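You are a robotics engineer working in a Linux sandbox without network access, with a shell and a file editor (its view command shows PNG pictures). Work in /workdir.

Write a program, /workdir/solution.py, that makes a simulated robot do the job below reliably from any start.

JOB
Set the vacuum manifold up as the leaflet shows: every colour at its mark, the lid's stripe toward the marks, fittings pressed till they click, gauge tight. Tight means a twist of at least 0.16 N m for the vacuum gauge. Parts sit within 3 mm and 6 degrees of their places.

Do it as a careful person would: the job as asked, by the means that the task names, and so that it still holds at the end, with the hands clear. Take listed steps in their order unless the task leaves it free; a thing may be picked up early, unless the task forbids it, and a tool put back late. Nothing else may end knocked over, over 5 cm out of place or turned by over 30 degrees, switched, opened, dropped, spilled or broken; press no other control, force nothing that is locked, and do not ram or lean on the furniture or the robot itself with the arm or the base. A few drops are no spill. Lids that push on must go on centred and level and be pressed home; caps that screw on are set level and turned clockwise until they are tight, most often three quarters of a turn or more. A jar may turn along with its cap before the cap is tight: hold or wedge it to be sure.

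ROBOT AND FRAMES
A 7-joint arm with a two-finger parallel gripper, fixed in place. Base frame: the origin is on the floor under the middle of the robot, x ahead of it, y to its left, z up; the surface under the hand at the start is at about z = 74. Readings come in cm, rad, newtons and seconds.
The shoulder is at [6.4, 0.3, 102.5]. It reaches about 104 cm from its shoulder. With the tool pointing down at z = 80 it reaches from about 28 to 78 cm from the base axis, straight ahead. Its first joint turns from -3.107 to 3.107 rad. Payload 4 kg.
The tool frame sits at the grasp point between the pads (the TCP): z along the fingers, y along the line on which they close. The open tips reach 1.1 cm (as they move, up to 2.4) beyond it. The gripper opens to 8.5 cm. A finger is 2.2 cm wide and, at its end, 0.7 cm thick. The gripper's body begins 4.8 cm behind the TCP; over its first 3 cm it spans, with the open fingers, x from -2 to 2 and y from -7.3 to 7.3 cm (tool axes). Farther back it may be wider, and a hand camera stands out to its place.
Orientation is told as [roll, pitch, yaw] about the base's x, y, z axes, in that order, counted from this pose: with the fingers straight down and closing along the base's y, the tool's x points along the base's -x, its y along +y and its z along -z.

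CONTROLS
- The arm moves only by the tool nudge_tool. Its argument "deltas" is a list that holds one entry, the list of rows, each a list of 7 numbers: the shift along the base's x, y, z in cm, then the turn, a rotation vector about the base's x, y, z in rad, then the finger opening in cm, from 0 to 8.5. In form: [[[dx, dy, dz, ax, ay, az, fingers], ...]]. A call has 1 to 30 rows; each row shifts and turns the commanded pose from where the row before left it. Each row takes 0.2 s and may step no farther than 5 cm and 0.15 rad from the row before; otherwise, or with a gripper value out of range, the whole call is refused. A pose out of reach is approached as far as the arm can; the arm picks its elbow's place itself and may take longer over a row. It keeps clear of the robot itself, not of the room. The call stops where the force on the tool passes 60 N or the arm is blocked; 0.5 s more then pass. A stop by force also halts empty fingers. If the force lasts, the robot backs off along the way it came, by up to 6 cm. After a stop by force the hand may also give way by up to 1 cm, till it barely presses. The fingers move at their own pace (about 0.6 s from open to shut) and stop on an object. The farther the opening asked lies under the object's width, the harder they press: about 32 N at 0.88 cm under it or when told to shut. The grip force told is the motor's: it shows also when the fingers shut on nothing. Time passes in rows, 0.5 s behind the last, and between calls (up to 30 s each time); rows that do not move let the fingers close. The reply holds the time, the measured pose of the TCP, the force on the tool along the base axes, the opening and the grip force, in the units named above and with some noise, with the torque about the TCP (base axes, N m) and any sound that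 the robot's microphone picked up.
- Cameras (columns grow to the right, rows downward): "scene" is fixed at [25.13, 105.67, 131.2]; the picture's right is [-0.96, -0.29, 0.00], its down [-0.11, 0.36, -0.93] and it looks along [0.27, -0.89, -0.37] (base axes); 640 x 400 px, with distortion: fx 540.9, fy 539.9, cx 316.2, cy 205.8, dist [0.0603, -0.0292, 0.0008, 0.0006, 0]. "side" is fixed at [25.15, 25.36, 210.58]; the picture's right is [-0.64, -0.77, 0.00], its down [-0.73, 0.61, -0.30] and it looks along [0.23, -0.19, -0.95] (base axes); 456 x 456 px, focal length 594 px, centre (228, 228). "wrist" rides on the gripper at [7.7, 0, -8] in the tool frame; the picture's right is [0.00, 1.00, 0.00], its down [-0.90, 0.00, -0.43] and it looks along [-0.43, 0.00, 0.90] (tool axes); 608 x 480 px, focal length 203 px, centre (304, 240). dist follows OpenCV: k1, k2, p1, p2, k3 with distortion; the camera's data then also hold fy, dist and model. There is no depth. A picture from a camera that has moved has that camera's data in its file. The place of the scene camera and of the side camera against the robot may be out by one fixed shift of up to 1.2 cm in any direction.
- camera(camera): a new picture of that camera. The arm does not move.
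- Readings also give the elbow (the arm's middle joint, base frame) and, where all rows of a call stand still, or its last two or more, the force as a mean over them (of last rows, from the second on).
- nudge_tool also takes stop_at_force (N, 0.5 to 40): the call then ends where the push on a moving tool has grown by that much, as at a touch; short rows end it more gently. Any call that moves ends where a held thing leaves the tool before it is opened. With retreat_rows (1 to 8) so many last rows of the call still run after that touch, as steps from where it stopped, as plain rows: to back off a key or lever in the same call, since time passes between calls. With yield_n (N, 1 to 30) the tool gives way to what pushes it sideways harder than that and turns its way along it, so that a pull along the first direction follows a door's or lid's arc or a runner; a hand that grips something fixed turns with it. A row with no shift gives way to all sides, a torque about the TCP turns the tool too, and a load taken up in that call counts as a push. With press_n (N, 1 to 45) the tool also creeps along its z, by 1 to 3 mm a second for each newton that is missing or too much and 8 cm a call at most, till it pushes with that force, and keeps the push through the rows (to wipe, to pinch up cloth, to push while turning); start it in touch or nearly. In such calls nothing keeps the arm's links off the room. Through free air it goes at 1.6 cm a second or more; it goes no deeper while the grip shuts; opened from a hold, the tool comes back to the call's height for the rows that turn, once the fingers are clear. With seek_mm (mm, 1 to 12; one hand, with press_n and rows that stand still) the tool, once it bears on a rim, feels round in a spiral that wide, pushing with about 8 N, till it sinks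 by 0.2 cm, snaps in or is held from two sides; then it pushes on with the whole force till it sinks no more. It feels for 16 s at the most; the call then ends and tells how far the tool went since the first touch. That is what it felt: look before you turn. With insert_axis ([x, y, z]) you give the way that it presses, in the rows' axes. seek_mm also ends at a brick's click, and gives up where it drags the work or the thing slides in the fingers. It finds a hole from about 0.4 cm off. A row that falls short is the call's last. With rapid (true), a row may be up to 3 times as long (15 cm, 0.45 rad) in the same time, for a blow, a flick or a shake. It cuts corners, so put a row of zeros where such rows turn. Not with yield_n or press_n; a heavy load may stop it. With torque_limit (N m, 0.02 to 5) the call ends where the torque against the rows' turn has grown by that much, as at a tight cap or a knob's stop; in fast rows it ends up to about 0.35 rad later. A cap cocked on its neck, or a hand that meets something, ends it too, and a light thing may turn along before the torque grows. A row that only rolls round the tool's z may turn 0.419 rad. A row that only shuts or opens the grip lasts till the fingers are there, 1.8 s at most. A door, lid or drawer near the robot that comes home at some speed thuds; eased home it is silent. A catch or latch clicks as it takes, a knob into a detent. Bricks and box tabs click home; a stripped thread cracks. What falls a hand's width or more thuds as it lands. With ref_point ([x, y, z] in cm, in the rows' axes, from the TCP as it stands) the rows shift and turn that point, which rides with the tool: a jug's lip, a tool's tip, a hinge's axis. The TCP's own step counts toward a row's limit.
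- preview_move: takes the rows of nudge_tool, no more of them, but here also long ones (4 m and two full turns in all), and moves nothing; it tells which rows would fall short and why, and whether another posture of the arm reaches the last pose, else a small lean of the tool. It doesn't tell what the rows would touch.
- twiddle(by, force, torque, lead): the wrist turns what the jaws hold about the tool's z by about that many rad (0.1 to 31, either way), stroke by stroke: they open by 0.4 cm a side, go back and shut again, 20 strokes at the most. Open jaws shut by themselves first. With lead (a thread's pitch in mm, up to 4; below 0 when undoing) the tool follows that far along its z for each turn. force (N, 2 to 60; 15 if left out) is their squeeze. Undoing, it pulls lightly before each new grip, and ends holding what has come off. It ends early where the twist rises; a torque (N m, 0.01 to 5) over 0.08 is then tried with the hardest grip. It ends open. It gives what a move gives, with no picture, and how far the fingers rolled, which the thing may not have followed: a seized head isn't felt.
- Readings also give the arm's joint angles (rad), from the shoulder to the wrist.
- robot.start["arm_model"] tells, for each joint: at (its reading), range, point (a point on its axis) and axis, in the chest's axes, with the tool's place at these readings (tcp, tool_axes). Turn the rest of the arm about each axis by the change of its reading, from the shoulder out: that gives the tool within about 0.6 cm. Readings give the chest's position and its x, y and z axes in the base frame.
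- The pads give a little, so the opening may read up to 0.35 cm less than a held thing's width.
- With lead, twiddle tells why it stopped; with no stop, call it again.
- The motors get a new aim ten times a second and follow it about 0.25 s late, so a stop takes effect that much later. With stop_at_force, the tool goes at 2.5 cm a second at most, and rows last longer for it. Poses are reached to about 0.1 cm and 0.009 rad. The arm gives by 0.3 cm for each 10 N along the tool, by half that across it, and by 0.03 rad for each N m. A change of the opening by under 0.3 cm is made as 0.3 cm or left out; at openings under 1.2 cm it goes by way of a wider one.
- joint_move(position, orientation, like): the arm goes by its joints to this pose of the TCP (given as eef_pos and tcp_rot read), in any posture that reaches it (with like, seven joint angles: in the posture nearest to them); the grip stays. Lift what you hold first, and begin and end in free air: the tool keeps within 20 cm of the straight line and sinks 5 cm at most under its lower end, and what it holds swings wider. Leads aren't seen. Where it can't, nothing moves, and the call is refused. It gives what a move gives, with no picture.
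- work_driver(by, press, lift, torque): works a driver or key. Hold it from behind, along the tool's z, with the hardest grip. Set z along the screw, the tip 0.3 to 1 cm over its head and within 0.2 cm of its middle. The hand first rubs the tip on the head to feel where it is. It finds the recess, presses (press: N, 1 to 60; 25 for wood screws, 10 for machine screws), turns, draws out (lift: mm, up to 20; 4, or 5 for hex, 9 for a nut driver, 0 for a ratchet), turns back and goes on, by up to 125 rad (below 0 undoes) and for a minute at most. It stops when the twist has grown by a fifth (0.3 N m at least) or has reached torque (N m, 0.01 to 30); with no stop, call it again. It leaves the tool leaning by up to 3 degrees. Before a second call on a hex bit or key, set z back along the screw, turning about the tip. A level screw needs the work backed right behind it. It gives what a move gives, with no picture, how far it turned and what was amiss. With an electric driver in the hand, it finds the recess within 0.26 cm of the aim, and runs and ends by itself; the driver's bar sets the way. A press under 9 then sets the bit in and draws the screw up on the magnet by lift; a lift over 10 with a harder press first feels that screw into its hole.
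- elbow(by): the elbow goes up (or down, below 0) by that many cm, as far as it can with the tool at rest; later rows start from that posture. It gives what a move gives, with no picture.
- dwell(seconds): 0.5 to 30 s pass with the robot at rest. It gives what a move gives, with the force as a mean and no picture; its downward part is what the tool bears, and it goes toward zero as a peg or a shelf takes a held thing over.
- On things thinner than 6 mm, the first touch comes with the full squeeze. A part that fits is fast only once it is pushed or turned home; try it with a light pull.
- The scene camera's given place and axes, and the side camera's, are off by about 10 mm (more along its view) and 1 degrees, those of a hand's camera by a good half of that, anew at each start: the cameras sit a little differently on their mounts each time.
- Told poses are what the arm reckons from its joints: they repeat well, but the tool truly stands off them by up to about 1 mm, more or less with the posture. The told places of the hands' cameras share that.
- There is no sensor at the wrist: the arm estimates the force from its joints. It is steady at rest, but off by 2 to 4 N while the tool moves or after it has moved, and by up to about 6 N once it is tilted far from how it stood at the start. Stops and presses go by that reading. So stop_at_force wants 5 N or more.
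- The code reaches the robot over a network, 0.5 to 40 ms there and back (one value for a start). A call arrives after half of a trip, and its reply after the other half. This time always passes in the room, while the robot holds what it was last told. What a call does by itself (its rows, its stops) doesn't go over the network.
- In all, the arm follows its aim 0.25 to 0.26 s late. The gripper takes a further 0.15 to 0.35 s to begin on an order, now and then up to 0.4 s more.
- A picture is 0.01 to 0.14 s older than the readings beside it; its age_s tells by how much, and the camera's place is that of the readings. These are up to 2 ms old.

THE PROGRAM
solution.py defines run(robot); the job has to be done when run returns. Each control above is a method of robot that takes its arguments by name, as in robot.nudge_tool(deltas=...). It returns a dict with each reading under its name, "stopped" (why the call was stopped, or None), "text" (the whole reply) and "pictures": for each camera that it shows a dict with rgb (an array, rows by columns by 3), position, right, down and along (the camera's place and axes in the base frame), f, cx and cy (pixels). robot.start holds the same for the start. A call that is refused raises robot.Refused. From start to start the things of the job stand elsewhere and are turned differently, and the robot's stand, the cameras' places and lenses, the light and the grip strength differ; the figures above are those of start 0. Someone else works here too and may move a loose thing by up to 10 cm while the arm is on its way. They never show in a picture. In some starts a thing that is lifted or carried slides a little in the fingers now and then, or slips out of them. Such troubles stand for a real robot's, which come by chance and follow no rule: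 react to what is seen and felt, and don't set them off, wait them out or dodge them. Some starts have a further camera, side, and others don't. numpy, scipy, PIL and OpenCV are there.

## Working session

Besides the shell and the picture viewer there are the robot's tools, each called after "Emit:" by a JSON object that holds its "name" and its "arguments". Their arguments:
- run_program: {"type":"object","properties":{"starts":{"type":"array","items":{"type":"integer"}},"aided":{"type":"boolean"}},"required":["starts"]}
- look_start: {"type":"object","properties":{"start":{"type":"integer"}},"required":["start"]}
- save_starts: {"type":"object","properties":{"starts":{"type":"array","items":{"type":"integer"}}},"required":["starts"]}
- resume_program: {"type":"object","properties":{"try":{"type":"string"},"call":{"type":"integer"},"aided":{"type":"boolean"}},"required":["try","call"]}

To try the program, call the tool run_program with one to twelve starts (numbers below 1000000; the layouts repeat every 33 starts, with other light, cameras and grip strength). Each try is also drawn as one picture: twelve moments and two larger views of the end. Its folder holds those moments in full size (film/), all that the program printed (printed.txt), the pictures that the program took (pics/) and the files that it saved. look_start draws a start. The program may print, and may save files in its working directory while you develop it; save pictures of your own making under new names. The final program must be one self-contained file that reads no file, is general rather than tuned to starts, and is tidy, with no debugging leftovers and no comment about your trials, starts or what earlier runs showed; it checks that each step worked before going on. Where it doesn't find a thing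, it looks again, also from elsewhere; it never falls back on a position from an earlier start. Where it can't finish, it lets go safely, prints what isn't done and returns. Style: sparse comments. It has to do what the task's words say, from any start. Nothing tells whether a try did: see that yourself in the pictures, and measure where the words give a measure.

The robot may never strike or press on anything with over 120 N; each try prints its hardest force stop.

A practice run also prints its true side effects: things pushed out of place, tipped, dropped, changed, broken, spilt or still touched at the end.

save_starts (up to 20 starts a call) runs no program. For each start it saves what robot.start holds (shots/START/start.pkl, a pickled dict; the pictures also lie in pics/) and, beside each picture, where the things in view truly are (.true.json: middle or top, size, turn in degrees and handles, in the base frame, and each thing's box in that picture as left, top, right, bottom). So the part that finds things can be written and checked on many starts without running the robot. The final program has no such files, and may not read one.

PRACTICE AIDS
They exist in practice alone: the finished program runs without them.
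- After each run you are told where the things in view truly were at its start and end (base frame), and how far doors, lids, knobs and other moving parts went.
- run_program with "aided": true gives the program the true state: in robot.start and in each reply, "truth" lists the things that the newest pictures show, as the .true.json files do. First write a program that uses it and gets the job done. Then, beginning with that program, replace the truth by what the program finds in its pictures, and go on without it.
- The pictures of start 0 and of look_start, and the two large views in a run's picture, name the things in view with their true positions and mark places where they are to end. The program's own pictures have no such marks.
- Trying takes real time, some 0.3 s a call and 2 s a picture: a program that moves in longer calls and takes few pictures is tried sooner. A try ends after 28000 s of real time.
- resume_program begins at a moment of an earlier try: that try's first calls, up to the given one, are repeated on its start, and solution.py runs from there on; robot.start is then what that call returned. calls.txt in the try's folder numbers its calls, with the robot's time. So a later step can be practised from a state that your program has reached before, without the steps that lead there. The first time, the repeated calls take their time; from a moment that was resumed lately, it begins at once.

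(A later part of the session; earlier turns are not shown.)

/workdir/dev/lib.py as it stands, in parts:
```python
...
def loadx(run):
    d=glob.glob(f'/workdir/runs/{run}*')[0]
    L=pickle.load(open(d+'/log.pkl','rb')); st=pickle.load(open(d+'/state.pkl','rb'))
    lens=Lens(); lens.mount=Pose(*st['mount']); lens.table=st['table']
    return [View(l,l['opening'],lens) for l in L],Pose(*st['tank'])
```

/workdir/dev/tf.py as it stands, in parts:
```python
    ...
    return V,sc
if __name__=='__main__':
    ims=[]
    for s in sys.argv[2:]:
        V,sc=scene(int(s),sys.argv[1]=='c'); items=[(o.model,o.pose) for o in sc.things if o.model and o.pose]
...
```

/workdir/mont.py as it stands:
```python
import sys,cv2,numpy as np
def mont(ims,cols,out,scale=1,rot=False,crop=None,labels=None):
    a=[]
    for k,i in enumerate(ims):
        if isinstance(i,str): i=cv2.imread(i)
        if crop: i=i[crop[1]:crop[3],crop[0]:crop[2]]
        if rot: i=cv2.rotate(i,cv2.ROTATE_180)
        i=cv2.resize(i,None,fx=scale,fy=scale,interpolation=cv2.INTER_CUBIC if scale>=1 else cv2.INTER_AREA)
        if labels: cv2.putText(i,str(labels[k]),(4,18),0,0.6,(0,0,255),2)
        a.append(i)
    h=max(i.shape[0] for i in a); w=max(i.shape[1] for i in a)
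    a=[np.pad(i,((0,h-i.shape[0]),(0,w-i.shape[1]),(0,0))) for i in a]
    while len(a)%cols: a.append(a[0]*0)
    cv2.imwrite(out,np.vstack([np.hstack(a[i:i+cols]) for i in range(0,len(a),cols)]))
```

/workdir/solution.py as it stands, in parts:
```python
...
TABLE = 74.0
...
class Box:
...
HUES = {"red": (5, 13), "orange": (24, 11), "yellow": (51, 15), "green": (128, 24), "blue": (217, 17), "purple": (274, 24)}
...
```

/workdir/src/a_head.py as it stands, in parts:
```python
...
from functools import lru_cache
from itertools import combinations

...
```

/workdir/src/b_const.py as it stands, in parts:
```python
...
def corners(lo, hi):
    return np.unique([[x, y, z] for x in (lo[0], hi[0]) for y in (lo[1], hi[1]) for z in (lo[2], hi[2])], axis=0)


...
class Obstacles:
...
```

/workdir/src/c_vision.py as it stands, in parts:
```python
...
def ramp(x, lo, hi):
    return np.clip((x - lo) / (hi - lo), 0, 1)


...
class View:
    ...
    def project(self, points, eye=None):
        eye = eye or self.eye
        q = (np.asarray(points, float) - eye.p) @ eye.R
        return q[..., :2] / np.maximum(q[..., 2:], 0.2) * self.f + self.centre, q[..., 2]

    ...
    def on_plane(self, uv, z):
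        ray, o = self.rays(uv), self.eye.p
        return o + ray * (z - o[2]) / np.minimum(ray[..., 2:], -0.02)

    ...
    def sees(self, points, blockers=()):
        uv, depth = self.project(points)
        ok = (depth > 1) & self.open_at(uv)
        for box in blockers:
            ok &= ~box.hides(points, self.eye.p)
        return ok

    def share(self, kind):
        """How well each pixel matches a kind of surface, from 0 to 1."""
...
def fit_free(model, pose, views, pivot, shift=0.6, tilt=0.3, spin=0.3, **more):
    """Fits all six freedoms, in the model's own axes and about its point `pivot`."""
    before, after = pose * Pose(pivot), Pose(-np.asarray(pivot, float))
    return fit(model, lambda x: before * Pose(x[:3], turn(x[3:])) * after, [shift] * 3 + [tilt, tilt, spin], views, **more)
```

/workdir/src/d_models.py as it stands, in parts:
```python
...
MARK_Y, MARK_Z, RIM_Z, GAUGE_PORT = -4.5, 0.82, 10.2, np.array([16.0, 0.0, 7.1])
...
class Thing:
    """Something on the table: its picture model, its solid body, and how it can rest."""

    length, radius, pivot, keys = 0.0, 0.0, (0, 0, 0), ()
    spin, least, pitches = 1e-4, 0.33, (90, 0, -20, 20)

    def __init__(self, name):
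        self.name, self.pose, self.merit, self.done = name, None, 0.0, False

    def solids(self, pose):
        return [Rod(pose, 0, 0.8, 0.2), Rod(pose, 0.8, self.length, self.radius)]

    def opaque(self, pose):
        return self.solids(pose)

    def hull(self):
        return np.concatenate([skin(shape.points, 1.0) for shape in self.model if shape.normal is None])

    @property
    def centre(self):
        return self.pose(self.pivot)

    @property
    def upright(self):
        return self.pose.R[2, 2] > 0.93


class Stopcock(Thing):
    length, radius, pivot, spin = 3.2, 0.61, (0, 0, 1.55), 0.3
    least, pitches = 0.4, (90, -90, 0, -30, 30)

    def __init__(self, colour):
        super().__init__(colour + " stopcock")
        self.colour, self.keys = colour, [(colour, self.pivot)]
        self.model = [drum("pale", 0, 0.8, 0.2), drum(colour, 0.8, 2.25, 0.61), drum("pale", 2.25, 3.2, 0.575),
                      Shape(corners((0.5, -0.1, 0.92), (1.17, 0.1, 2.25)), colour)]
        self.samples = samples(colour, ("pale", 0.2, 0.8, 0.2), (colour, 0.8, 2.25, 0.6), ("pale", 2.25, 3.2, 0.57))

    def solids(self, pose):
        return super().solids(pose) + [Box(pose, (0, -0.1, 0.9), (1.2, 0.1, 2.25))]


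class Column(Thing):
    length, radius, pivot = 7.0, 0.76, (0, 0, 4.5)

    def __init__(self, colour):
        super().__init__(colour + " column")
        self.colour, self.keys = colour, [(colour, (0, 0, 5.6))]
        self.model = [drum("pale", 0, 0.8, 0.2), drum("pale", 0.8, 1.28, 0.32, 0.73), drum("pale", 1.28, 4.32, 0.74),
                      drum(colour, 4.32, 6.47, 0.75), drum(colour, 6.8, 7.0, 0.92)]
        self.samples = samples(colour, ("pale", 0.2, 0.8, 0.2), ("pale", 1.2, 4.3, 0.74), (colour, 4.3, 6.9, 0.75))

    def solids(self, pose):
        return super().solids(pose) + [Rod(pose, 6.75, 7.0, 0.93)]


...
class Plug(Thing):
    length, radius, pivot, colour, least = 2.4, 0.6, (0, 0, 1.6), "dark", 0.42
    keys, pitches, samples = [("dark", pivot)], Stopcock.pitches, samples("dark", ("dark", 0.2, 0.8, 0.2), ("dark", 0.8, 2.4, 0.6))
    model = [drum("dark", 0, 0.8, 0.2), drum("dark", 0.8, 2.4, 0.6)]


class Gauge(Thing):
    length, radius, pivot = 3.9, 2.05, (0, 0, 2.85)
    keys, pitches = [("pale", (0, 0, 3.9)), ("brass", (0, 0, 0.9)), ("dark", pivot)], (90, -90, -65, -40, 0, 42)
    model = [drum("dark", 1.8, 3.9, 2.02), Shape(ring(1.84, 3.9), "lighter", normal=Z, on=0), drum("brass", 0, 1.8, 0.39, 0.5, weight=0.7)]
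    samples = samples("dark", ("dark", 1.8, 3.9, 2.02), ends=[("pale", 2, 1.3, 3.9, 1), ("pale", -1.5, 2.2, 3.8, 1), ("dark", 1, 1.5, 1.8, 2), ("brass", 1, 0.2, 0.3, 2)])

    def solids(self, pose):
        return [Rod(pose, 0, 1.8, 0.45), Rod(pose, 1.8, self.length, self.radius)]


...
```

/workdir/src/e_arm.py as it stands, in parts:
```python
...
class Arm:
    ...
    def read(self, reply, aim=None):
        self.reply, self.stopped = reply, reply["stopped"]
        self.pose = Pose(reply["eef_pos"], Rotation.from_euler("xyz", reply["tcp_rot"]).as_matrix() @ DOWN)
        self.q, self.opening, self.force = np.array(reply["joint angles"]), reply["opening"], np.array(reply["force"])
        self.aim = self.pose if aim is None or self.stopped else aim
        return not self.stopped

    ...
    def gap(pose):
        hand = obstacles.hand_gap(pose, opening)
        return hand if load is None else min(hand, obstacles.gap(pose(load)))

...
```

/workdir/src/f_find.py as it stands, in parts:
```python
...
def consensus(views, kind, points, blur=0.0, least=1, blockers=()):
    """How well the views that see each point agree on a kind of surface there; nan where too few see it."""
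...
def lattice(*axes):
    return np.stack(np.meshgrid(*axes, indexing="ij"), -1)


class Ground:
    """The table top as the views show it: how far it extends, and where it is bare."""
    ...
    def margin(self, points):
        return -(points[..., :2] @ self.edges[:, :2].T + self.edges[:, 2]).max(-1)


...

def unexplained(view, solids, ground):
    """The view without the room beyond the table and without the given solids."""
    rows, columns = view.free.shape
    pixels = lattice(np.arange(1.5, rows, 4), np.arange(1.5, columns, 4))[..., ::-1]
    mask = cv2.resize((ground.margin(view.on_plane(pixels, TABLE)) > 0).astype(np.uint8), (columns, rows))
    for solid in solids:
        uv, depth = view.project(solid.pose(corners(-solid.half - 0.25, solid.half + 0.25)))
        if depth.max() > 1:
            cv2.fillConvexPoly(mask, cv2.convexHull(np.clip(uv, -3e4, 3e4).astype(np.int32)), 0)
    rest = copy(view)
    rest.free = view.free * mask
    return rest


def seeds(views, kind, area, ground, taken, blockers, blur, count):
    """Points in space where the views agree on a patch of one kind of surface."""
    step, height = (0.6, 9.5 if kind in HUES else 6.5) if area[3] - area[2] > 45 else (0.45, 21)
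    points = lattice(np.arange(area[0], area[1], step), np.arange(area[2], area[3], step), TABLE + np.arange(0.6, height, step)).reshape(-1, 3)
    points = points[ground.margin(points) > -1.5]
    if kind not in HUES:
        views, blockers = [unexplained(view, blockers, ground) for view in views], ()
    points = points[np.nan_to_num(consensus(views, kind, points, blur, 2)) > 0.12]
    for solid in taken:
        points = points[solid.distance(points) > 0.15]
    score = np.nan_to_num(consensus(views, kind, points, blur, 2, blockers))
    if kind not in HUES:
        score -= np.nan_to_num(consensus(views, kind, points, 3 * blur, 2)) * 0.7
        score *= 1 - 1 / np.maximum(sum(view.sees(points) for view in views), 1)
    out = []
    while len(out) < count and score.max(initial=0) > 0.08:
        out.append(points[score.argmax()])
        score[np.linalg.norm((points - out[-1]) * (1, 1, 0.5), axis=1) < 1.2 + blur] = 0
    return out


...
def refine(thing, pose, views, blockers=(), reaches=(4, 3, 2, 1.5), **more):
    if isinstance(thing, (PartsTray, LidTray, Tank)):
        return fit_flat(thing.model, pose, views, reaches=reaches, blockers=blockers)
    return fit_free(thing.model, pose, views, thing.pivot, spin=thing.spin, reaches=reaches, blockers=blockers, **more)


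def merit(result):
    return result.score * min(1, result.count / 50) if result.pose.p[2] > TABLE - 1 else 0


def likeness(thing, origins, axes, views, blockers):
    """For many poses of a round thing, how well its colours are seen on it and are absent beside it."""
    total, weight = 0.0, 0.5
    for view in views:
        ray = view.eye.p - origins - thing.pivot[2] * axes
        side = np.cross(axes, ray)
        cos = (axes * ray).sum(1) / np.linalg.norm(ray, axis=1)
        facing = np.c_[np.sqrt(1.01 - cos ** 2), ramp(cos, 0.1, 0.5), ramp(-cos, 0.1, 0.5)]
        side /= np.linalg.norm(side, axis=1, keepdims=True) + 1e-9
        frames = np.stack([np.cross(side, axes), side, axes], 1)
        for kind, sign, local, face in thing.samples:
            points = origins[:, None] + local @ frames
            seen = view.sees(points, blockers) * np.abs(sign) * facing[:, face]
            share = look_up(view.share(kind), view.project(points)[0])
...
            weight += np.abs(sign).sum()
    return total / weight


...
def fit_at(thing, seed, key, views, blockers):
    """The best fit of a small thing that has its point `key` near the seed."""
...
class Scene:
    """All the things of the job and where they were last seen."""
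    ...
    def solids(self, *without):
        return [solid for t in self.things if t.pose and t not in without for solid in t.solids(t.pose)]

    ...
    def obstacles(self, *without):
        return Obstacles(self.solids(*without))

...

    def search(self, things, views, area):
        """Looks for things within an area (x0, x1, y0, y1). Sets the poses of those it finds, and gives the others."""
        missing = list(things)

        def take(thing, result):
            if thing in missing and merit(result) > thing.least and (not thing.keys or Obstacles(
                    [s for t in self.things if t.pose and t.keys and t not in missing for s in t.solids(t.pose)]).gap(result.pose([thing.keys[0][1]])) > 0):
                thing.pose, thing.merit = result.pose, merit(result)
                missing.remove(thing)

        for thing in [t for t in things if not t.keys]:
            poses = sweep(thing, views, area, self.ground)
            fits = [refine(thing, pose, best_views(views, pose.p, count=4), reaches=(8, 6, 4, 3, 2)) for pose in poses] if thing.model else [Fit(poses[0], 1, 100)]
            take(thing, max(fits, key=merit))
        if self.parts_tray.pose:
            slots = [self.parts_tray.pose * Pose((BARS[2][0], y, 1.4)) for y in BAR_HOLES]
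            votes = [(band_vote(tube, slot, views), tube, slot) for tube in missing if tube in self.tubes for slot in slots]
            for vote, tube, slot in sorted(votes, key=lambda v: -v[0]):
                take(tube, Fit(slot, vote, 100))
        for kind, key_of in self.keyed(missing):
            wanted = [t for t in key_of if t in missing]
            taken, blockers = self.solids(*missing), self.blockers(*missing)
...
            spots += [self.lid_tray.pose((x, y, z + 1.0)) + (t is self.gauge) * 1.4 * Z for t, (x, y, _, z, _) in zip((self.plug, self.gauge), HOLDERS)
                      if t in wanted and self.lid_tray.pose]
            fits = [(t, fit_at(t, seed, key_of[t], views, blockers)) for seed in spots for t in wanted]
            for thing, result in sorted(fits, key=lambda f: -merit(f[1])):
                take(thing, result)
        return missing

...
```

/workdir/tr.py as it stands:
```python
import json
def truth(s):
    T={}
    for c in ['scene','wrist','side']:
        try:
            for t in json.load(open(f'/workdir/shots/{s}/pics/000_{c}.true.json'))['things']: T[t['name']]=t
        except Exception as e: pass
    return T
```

View /workdir/v/a.png

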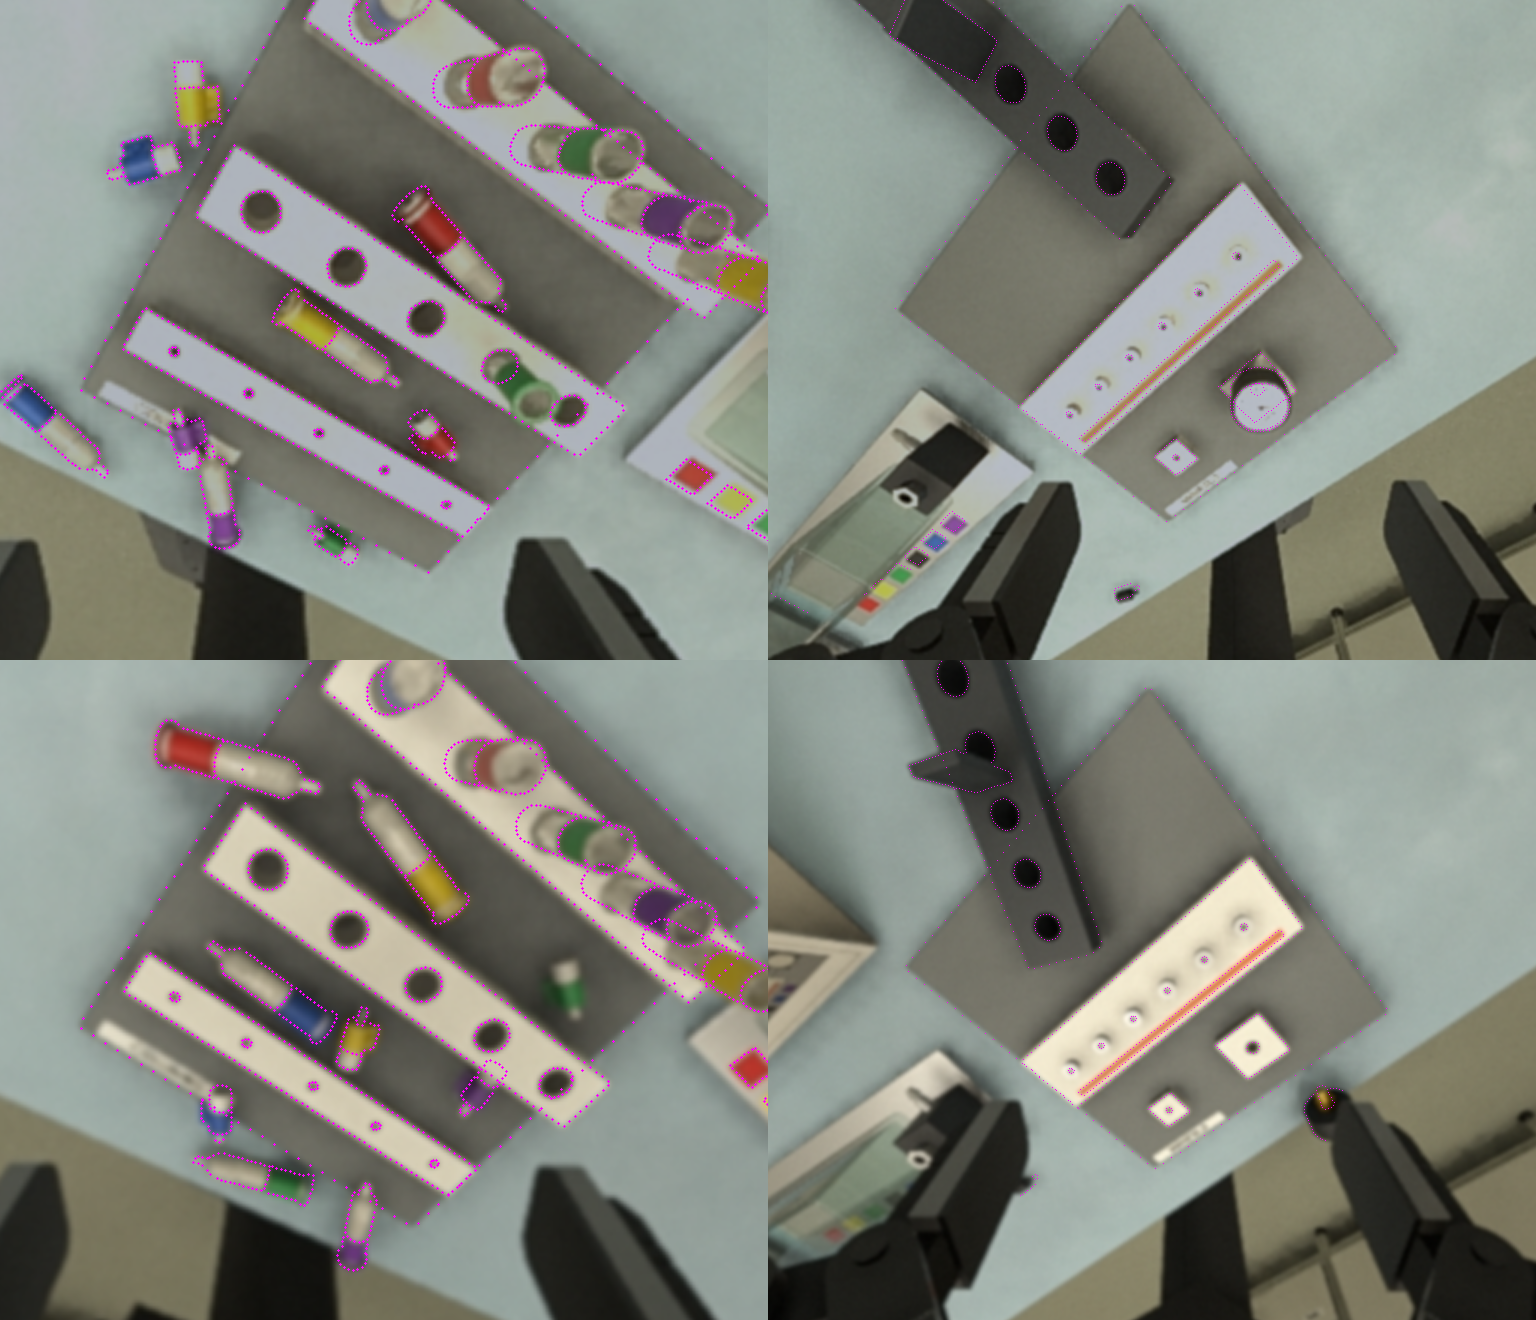

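```bash
cd /workdir; python3 - <<'E'
s=open('src/f_find.py').read()
s=s.replace('''def likeness(thing, origins, axes, views, blockers):
    """For many poses of a round thing, how well its colours are seen on it and are absent beside it."""
    total, weight = 0.0, 0.5
''','''def likeness(thing, origins, axes, views, blockers, doubt=1.0):
    """For many poses of a round thing, how well its colours are seen on it and are absent beside it."""
    total, weight = 0.0, 1e-6
''')
s=s.replace('''            total = total + (seen * np.where(sign > 0, share, 1 - share)).sum(1) + 0.62 * (np.abs(sign) - seen).sum(1)
            weight += np.abs(sign).sum()
''','''            unseen = doubt * (np.abs(sign) - seen).sum(1)
            total = total + (seen * np.where(sign > 0, share, 1 - share)).sum(1) + 0.62 * unseen
            weight = weight + seen.sum(1) + unseen
''')
s=s.replace('''    return fit_free(thing.model, pose, views, thing.pivot, spin=thing.spin, reaches=reaches, blockers=blockers, **more)
''','''    result = fit_free(thing.model, pose, views, thing.pivot, spin=thing.spin, reaches=reaches, blockers=blockers, **more)
    if thing.keys and len(reaches) > 2:
        result.edge, result.like = result.score, likeness(thing, result.pose.p[None], result.pose.R[None, :, 2], views, blockers, 0.05)[0]  #DBG
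        result.score = np.sqrt(result.score * ramp(likeness(thing, result.pose.p[None], result.pose.R[None, :, 2], views, blockers, 0.05)[0], 0.6, 0.95))
    return result
''')
a=s.index("        def take("); b=s.index("        for thing in [t for t in things if not t.keys]")
s=s[:a]+'''        def take(thing, result):
            others = Obstacles([s for t in self.things if t.pose and t.keys and t not in missing for s in t.solids(t.pose)])
            core = result.pose(np.outer(np.linspace(0.3, 0.9, 5), Z) * thing.length)
            if thing in missing and merit(result) > thing.least and (not thing.keys or others.gap(core) > 0.05):
                thing.pose, thing.merit = result.pose, merit(result)
                missing.remove(thing)

'''+s[b:]
a=s.index("            fits = [(t, fit_at(t, seed"); b=s.index("        return missing")
s=s[:a]+'''            fits = [[fit_at(t, seed, key_of[t], views, blockers) for seed in spots] for t in wanted]
            print("FITS", kind, [[(np.round(f.pose(t.pivot)).astype(int).tolist(), round(f.edge, 2), round(f.like, 2), round(merit(f), 2)) for f in row if merit(f) > 0.25] for t, row in zip(wanted, fits)]) if "VERBOSE" in globals() else 0  #DBG
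            choices = [[(t, f) for f in row if merit(f) > t.least] + [None] for t, row in zip(wanted, fits)]
            sets = [[c for c in choice if c] for choice in product(*choices)]
            apart = [s for s in sets if all(np.linalg.norm(f.pose(key_of[t]) - g.pose(key_of[u])) > 1.2 for (t, f), (u, g) in combinations(s, 2))]
            for thing, result in max(apart, key=lambda s: sum(merit(f) - 0.25 for _, f in s)):
                take(thing, result)
'''+s[b:]
open('src/f_find.py','w').write(s)
s=open('src/a_head.py').read()
s=s.replace("import combinations","import combinations, product")
open('src/a_head.py','w').write(s)
s=open('dev/tf.py').read()
s=s.replace("if __name__=='__main__':","if __name__=='__main__':\n    import lib\n    if os.environ.get('V'): lib.VERBOSE=1")
open('dev/tf.py','w').write(s)
E
cd dev; export OMP_NUM_THREADS=1 OPENBLAS_NUM_THREADS=1; (V=1 python3 tf.py c 25 12  > /tmp/o1 &  sleep 5; V=1 python3 tf.py c 28 22; wait) | sed 's/np.float64//g; s/[(), ]\+/ /g'; cat /tmp/o1| sed 's/np.float64//g; s/[(), ]\+/ /g'
```

```text
FITS pale [[ [39 -29 77] 0.12 0.8 0.26 ]]
FITS brass [[]]
FITS dark [[ [39 -22 77] 0.23 0.78 0.35 [39 -29 77] 0.13 0.78 0.25 ]]
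FITS blue [[ [45 37 76] 0.49 0.87 0.62 [52 29 76] 0.27 0.74 0.33 [60 7 75] 0.38 0.75 0.41 [57 42 81] 0.26 0.71 0.29 ] [ [44 36 76] 0.37 0.82 0.48 [59 5 74] 0.31 0.75 0.37 [57 46 79] 0.22 0.73 0.29 ] [ [45 37 76] 0.29 0.9 0.5 [53 31 76] 0.62 0.89 0.72 [59 6 75] 0.48 0.83 0.57 [57 49 78] 0.21 0.72 0.27 [57 43 82] 0.37 0.77 0.43 [57 47 80] 0.24 0.75 0.33 ]]
FITS red [[ [53 42 75] 0.17 0.73 0.25 [46 44 76] 0.62 0.87 0.69 [56 -5 75] 0.28 0.81 0.41 [46 44 76] 0.62 0.86 0.68 [46 44 76] 0.57 0.85 0.64 [53 43 76] 0.16 0.76 0.27 ] [ [54 43 76] 0.64 0.87 0.7 [46 45 76] 0.45 0.86 0.58 [55 -6 74] 0.44 0.79 0.5 [46 45 76] 0.38 0.87 0.55 [47 44 77] 0.28 0.8 0.4 [54 43 76] 0.67 0.88 0.73 [70 -6 77] 0.19 0.73 0.26 ]]
FITS yellow [[ [45 26 76] 0.64 0.92 0.76 [57 -2 75] 0.28 0.83 0.43 [56 29 81] 0.18 0.74 0.26 ] [ [52 46 76] 0.6 0.88 0.69 [45 25 76] 0.35 0.84 0.49 [56 -3 74] 0.54 0.77 0.5 [53 46 77] 0.22 0.82 0.37 [57 28 81] 0.24 0.8 0.38 [52 46 76] 0.59 0.88 0.69 ]]
FITS green [[ [36 34 76] 0.56 0.89 0.69 [57 -2 75] 0.29 0.81 0.42 [37 43 75] 0.2 0.81 0.34 [37 44 75] 0.24 0.75 0.32 [37 33 76] 0.37 0.82 0.48 [35 34 75] 0.27 0.72 0.31 ] [ [36 34 76] 0.42 0.92 0.62 [57 -1 75] 0.43 0.8 0.5 [38 44 76] 0.59 0.87 0.68 [37 45 75] 0.3 0.8 0.42 [57 35 82] 0.23 0.74 0.3 [36 35 76] 0.38 0.91 0.58 [36 35 76] 0.33 0.89 0.52 ]]
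FITS purple [[ [44 31 76] 0.47 0.84 0.57 [60 7 75] 0.29 0.82 0.43 [38 30 75] 0.22 0.76 0.32 [60 7 75] 0.28 0.77 0.37 ] [ [44 30 76] 0.36 0.9 0.55 [61 9 74] 0.5 0.9 0.66 [38 29 76] 0.62 0.9 0.74 [44 31 76] 0.3 0.86 0.48 [61 9 75] 0.32 0.81 0.44 ]]
FITS dark [[ [70 -1 77] 0.5 0.84 0.59 [38 -14 75] 0.43 0.81 0.5 [41 -22 76] 0.25 0.78 0.36 ]]
28 22s rac 0.44 | gau 0.35 | greTub 0.45 | bluTub 0.62 e15.85! | bluCol NONE | plu 0.59 e35.09!
FITS pale [[ [53 -42 78] 0.55 0.81 0.57 ]]
FITS brass []
FITS dark []
FITS red [[ [66 28 80] 0.17 0.76 0.28 [62 26 76] 0.6 0.91 0.72 [59 4 75] 0.25 0.78 0.36 [62 26 75] 0.33 0.77 0.4 ] [ [67 29 81] 0.35 0.79 0.44 [62 26 76] 0.33 0.81 0.45 [54 20 76] 0.63 0.86 0.69 [59 5 74] 0.49 0.78 0.5 [62 26 77] 0.19 0.78 0.31 ]]
FITS yellow [[ [55 28 76] 0.6 0.89 0.71 [61 38 74] 0.17 0.74 0.26 [67 17 81] 0.17 0.75 0.27 [59 1 74] 0.27 0.75 0.34 [55 28 76] 0.58 0.89 0.69 ] [ [55 29 76] 0.33 0.82 0.45 [60 38 74] 0.58 0.84 0.63 [66 16 82] 0.33 0.77 0.4 [59 3 74] 0.41 0.79 0.47 [67 18 82] 0.22 0.72 0.28 ]]
FITS green [[ [59 -3 75] 0.23 0.8 0.37 [59 -3 77] 0.19 0.75 0.28 ] [ [67 25 81] 0.47 0.84 0.57 [59 21 80] 0.2 0.76 0.3 [59 -1 75] 0.45 0.83 0.54 [44 20 75] 0.48 0.82 0.55 [67 26 81] 0.27 0.78 0.37 [59 -1 78] 0.29 0.79 0.4 ]]
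FITS blue [[ [43 38 75] 0.51 0.85 0.6 [67 32 82] 0.17 0.75 0.26 [59 -6 75] 0.32 0.77 0.39 [43 38 75] 0.43 0.89 0.6 [43 38 75] 0.46 0.87 0.59 ] [ [43 38 75] 0.39 0.86 0.54 [57 39 74] 0.71 0.88 0.75 [66 33 82] 0.22 0.74 0.3 [59 -8 74] 0.43 0.86 0.56 [43 38 75] 0.38 0.88 0.55 [44 38 76] 0.25 0.77 0.35 ]]
FITS purple [[ [44 27 75] 0.42 0.82 0.52 [59 -13 75] 0.2 0.81 0.35 [47 30 76] 0.18 0.75 0.27 [44 27 75] 0.43 0.82 0.52 [59 -11 75] 0.19 0.77 0.3 ] [ [67 22 82] 0.3 0.85 0.46 [43 26 76] 0.35 0.88 0.53 [60 -11 74] 0.41 0.83 0.51 [47 31 76] 0.46 0.79 0.5 [66 21 82] 0.25 0.73 0.3 [43 26 76] 0.3 0.78 0.39 ]]
FITS dark [[ [81 -6 77] 0.5 0.97 0.71 [42 -16 74] 0.55 0.83 0.6 [83 -7 76] 0.41 0.8 0.48 [80 -6 79] 0.26 0.81 0.39 [85 -7 75] 0.27 0.77 0.37 ]]
22 18s rac 0.42 e0.33! | greCol 0.37 e25.18! | greSto NONE | plu 0.71 e40.91!
FITS pale [[ [79 5 76] 0.14 0.76 0.25 [51 -31 77] 0.11 0.8 0.26 ]]
FITS brass [[ [71 -6 73] 0.19 0.87 0.39 ]]
FITS dark [[ [48 -34 77] 0.19 0.78 0.32 [49 -32 76] 0.16 0.74 0.25 [46 -35 77] 0.22 0.75 0.3 ]]
FITS red [[ [55 36 76] 0.58 0.89 0.7 [72 -8 75] 0.31 0.8 0.42 [55 36 76] 0.6 0.89 0.7 [55 36 76] 0.48 0.89 0.63 [72 -8 75] 0.31 0.8 0.42 ] [ [55 35 76] 0.36 0.86 0.52 [72 -10 74] 0.47 0.87 0.6 [55 36 76] 0.38 0.87 0.54 [55 34 77] 0.26 0.76 0.34 [67 43 81] 0.2 0.75 0.29 [71 -8 78] 0.2 0.72 0.26 ]]
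FITS yellow [[ [60 43 76] 0.63 0.94 0.78 [72 -5 75] 0.3 0.82 0.43 [60 43 75] 0.38 0.79 0.45 [67 24 81] 0.21 0.77 0.32 [47 27 75] 0.18 0.78 0.3 [60 43 76] 0.28 0.77 0.37 ] [ [59 44 76] 0.38 0.84 0.52 [71 -7 74] 0.34 0.81 0.45 [59 45 75] 0.31 0.76 0.38 [67 23 82] 0.31 0.81 0.43 [46 27 75] 0.71 0.87 0.74 [61 42 82] 0.17 0.77 0.29 [60 43 77] 0.34 0.84 0.48 ]]
FITS green [[ [62 25 76] 0.48 0.87 0.61 [52 30 76] 0.21 0.74 0.29 [71 -2 75] 0.32 0.76 0.38 [67 29 82] 0.15 0.77 0.27 [62 24 77] 0.19 0.73 0.26 ] [ [62 24 76] 0.36 0.89 0.55 [53 32 75] 0.71 0.88 0.75 [72 -3 75] 0.31 0.76 0.38 [67 30 82] 0.13 0.79 0.27 [53 32 76] 0.67 0.88 0.73 ]]
FITS blue [[ [61 34 76] 0.44 0.9 0.62 [71 2 75] 0.31 0.84 0.46 [67 38 81] 0.18 0.82 0.33 [62 33 77] 0.19 0.75 0.28 ] [ [61 33 76] 0.36 0.9 0.55 [71 3 74] 0.41 0.8 0.49 [54 24 75] 0.69 0.89 0.75 [67 39 81] 0.34 0.79 0.43 [61 33 76] 0.32 0.86 0.48 ]]
FITS purple [[ [71 8 75] 0.27 0.82 0.41 [43 40 75] 0.51 0.85 0.6 [45 35 75] 0.22 0.7 0.26 [43 40 75] 0.51 0.84 0.59 ] [ [71 7 74] 0.49 0.81 0.54 [43 41 75] 0.37 0.88 0.55 [45 34 75] 0.27 0.75 0.34 [43 41 75] 0.33 0.85 0.49 [42 41 75] 0.29 0.81 0.42 [45 33 76] 0.24 0.74 0.31 ]]
FITS dark [[ [79 6 78] 0.42 0.84 0.54 [49 -33 77] 0.34 0.77 0.41 [49 -13 75] 0.72 0.81 0.66 ]]
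25 21s gau NONE | redCol 0.70 e0.34! | redSto 0.60 e54.47!
FITS pale [[ [56 32 76] 0.18 0.76 0.28 ]]
FITS brass [[]]
FITS dark [[ [36 -46 76] 0.59 0.81 0.6 ]]
FITS red [[ [63 34 74] 0.18 0.75 0.28 [61 23 82] 0.16 0.85 0.33 [57 1 75] 0.22 0.83 0.39 [57 34 76] 0.57 0.94 0.75 [62 32 76] 0.22 0.74 0.29 [57 34 75] 0.39 0.9 0.58 [57 34 76] 0.37 0.91 0.57 ] [ [63 34 75] 0.65 0.94 0.79 [62 24 81] 0.19 0.86 0.38 [58 2 75] 0.53 0.86 0.63 [56 35 76] 0.38 0.92 0.59 [63 34 75] 0.6 0.96 0.77 [56 35 76] 0.26 0.82 0.41 [57 33 78] 0.14 0.78 0.27 ]]
FITS yellow [[ [57 24 76] 0.62 0.92 0.76 [48 22 76] 0.15 0.77 0.27 [57 -3 74] 0.21 0.81 0.36 [36 -47 76] 0.17 0.78 0.3 [57 24 76] 0.27 0.84 0.44 ] [ [57 23 76] 0.35 0.82 0.47 [49 22 76] 0.7 0.88 0.75 [57 -1 75] 0.4 0.79 0.46 [37 -46 76] 0.26 0.79 0.33 [60 12 81] 0.22 0.75 0.31 [57 24 76] 0.29 0.81 0.42 [37 -46 76] 0.35 0.81 0.46 ]]
FITS green [[ [57 -3 75] 0.25 0.81 0.39 [38 21 75] 0.36 0.85 0.51 [39 21 76] 0.21 0.78 0.33 [38 22 75] 0.22 0.82 0.37 ] [ [56 14 76] 0.49 0.86 0.6 [57 -4 74] 0.57 0.93 0.73 [38 20 75] 0.37 0.89 0.55 [61 20 82] 0.16 0.78 0.28 [39 20 76] 0.32 0.78 0.41 [38 21 75] 0.32 0.87 0.5 [56 14 76] 0.27 0.79 0.38 ]]
FITS blue [[ [49 26 76] 0.46 0.9 0.63 [56 -9 75] 0.21 0.79 0.34 [41 26 75] 0.17 0.74 0.26 [49 26 77] 0.18 0.76 0.28 [41 27 75] 0.19 0.72 0.25 ] [ [49 25 76] 0.33 0.91 0.54 [55 -11 75] 0.43 0.8 0.5 [41 26 76] 0.58 0.9 0.7 [41 26 76] 0.54 0.89 0.66 ]]
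FITS purple [[ [54 -16 75] 0.21 0.78 0.33 [37 14 75] 0.42 0.83 0.53 [61 18 81] 0.18 0.81 0.33 [51 14 75] 0.18 0.75 0.28 [38 14 76] 0.23 0.79 0.35 ] [ [55 -14 75] 0.35 0.84 0.49 [37 14 75] 0.39 0.88 0.56 [61 17 81] 0.21 0.79 0.34 [49 14 76] 0.55 0.9 0.69 [37 14 76] 0.37 0.85 0.51 [61 16 82] 0.12 0.8 0.27 [55 -14 76] 0.21 0.72 0.27 ]]
FITS dark [[ [48 -18 75] 0.57 0.8 0.57 [55 14 76] 0.18 0.73 0.26 ]]
12 21s greSto 0.73 e18.58!
```

```bash
cd /workdir; python3 - <<'E'
s=open('src/f_find.py').read()
s=s.replace('''def unexplained(view, solids, ground):
    """The view without the room beyond the table and without the given solids."""
    rows, columns = view.free.shape
    pixels = lattice(np.arange(1.5, rows, 4), np.arange(1.5, columns, 4))[..., ::-1]
    mask = cv2.resize((ground.margin(view.on_plane(pixels, TABLE)) > 0).astype(np.uint8), (columns, rows))
''','''def unexplained(view, kind, solids, ground):
    """The view's patches of one kind, without the room beyond the table and without the given solids."""
    rows, columns = view.free.shape
    pixels = lattice(np.arange(1.5, rows, 4), np.arange(1.5, columns, 4))[..., ::-1]
    mask = cv2.resize(((ground.margin(view.on_plane(pixels, TABLE)) > 0) | (kind in HUES)).astype(np.uint8), (columns, rows))
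''')
s=s.replace("    rest.free = view.free * mask\n","    rest.free = view.free * mask\n    rest.maps = {kind: view.share(kind) * rest.free}\n")
s=s.replace('''    if kind not in HUES:
        views, blockers = [unexplained(view, blockers, ground) for view in views], ()
''','')
s=s.replace('''    score = np.nan_to_num(consensus(views, kind, points, blur, 2, blockers))
    if kind not in HUES:
        score -= np.nan_to_num(consensus(views, kind, points, 3 * blur, 2)) * 0.7
        score *= 1 - 1 / np.maximum(sum(view.sees(points) for view in views), 1)
''','''    score = np.nan_to_num(consensus(views, kind, points, blur, 2, blockers))
    if kind not in HUES:
        score -= np.nan_to_num(consensus(views, kind, points, 3 * blur, 2, blockers)) * 0.7
    score *= 1 - 1 / np.maximum(sum(view.sees(points, blockers) for view in views), 1)
''')
s=s.replace('''            spots = seeds(views, kind, area, self.ground, taken, blockers, 0.6 * min(t.radius for t in wanted), 3 + 2 * len(wanted)) if wanted else []
''','''            if not wanted:
                continue
            alike = [Box(self.tank.pose, (-9.3, MARK_Y - 0.7, MARK_Z - 0.1), (9.3, MARK_Y + 0.7, MARK_Z))] + (blockers if kind not in HUES else [
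                s for t in self.things if t.pose and t not in missing and (t.colour == kind or t is self.leaflet) for s in t.solids(t.pose)])
            rest = [unexplained(view, kind, alike, self.ground) for view in views]
            spots = seeds(rest, kind, area, self.ground, taken, blockers, 0.5 * min(t.radius for t in wanted), 2 + len(wanted))
''')
s=s.replace('''            others = Obstacles([s for t in self.things if t.pose and t.keys and t not in missing for s in t.solids(t.pose)])
            core = result.pose(np.outer(np.linspace(0.3, 0.9, 5), Z) * thing.length)
            if thing in missing and merit(result) > thing.least and (not thing.keys or others.gap(core) > 0.05):
''','''            if thing in missing and self.credible(thing, result, missing):
''')
s=s.replace("for f in row if merit(f) > t.least]","for f in row if self.credible(t, f, missing)]")
s=s.replace('''    def search(self''','''    def credible(self, thing, result, without=()):
        """Whether a fit is good, and for a small thing: whether it rests on something without sinking into it."""
        if merit(result) < thing.least or not thing.keys:
            return merit(result) >= thing.least
        others = self.obstacles(thing, *without)
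        axis = result.pose(np.outer(np.linspace(0, 1, 11), Z) * thing.length)
        return others.gap(axis[6:10]) > 0.3 and others.gap(axis, 4) < thing.radius + 0.8

    def search(self''')
s=s.replace('for f in row if merit(f) > 0.25]','for f in row if merit(f) > 0.4]')
open('src/f_find.py','w').write(s)
s=open('src/d_models.py').read()
s=s.replace("spin, least, pitches = 1e-4, 0.33, (90, 0, -20, 20)","colour, spin, least, pitches = None, 1e-4, 0.33, (90, 0, -20, 20)")
s=s.replace("    least, pitches = 0.4, (90, -90, 0, -30, 30)\n","    least, pitches = 0.45, (90, -90, 0, -30, 30)\n")
s=s.replace("length, radius, pivot = 7.0, 0.76, (0, 0, 4.5)","length, radius, pivot, least = 7.0, 0.76, (0, 0, 4.5), 0.42")
s=s.replace('"dark", 0.42','"dark", 0.45').replace("length, radius, pivot = 3.9, 2.05, (0, 0, 2.85)","length, radius, pivot, least = 3.9, 2.05, (0, 0, 2.85), 0.42")
open('src/d_models.py','w').write(s)
s=open('dev/lib.py').read()
s+='''
def wire(view,solids,scale=1):
    im=np.clip(view.rgb*255,0,255).astype(np.uint8)[:,:,::-1].copy(); im=cv2.resize(im,None,fx=scale,fy=scale)
    for b in solids:
        c=corners(-b.half,b.half)
        for i,j in combinations(range(8),2):
            if (c[i]!=c[j]).sum()==1:
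                uv,d=view.project(b.pose(np.linspace(c[i],c[j],40)))
                for u in uv[d>1]*scale: cv2.circle(im,(int(u[0]),int(u[1])),1,(255,0,255),-1)
    return im
'''
open('dev/lib.py','w').write(s)
E
cd dev; cat > t.py <<'E'
from tf import *
ims=[]
for s in (12,31,28,22,25,0):
    V,T=loadx(f'010_start{s}'); W=V
    area=(T.p[0]-30,T.p[0]+28,-66,56)
    sc=Scene(); sc.tank.pose=T; sc.ground=Ground(W); sc.search(sc.things[1:2],W,area)
    ims.append(wire(V[0],sc.solids(),0.8)); print(T.p,sc.leaflet.pose.p,np.degrees(sc.leaflet.pose.yaw))
mont(ims,3,'../v/b.png')
E
export OMP_NUM_THREADS=1 OPENBLAS_NUM_THREADS=1; (python3 tf.py c 25 12 0 > /tmp/o1 &  python3 t.py; python3 tf.py c 28 22 31; wait); cat /tmp/o1
```

```text
[60.777 -6.879 73.963] [72.777 -8.    74.   ] -5.000000000000009
[61.495 -7.916 73.978] [74.495 -8.    74.   ] -5.000000000000009
[53.682  2.968 74.035] [88.182  6.5   74.   ] 180.0
[63.79  -2.54  73.943] [89.29 27.5  74.  ] -50.00000000000001
[66.785 -1.521 73.977] [98.285 21.    74.   ] -165.00000000000003
[71.134 -6.261 74.004] [101.134   8.5    74.   ] -175.00000000000003
28 21s rac 0.44 | greTub 0.45 | bluTub NONE | plu 0.59 e35.09!
22 15s rac 0.42 e0.33! | greCol NONE | greSto 0.55 e0.41!
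31 17s 
25 17s redCol 0.70 e0.34! | redSto NONE | purSto NONE
12 17s gau NONE
0 18s gau NONE
```

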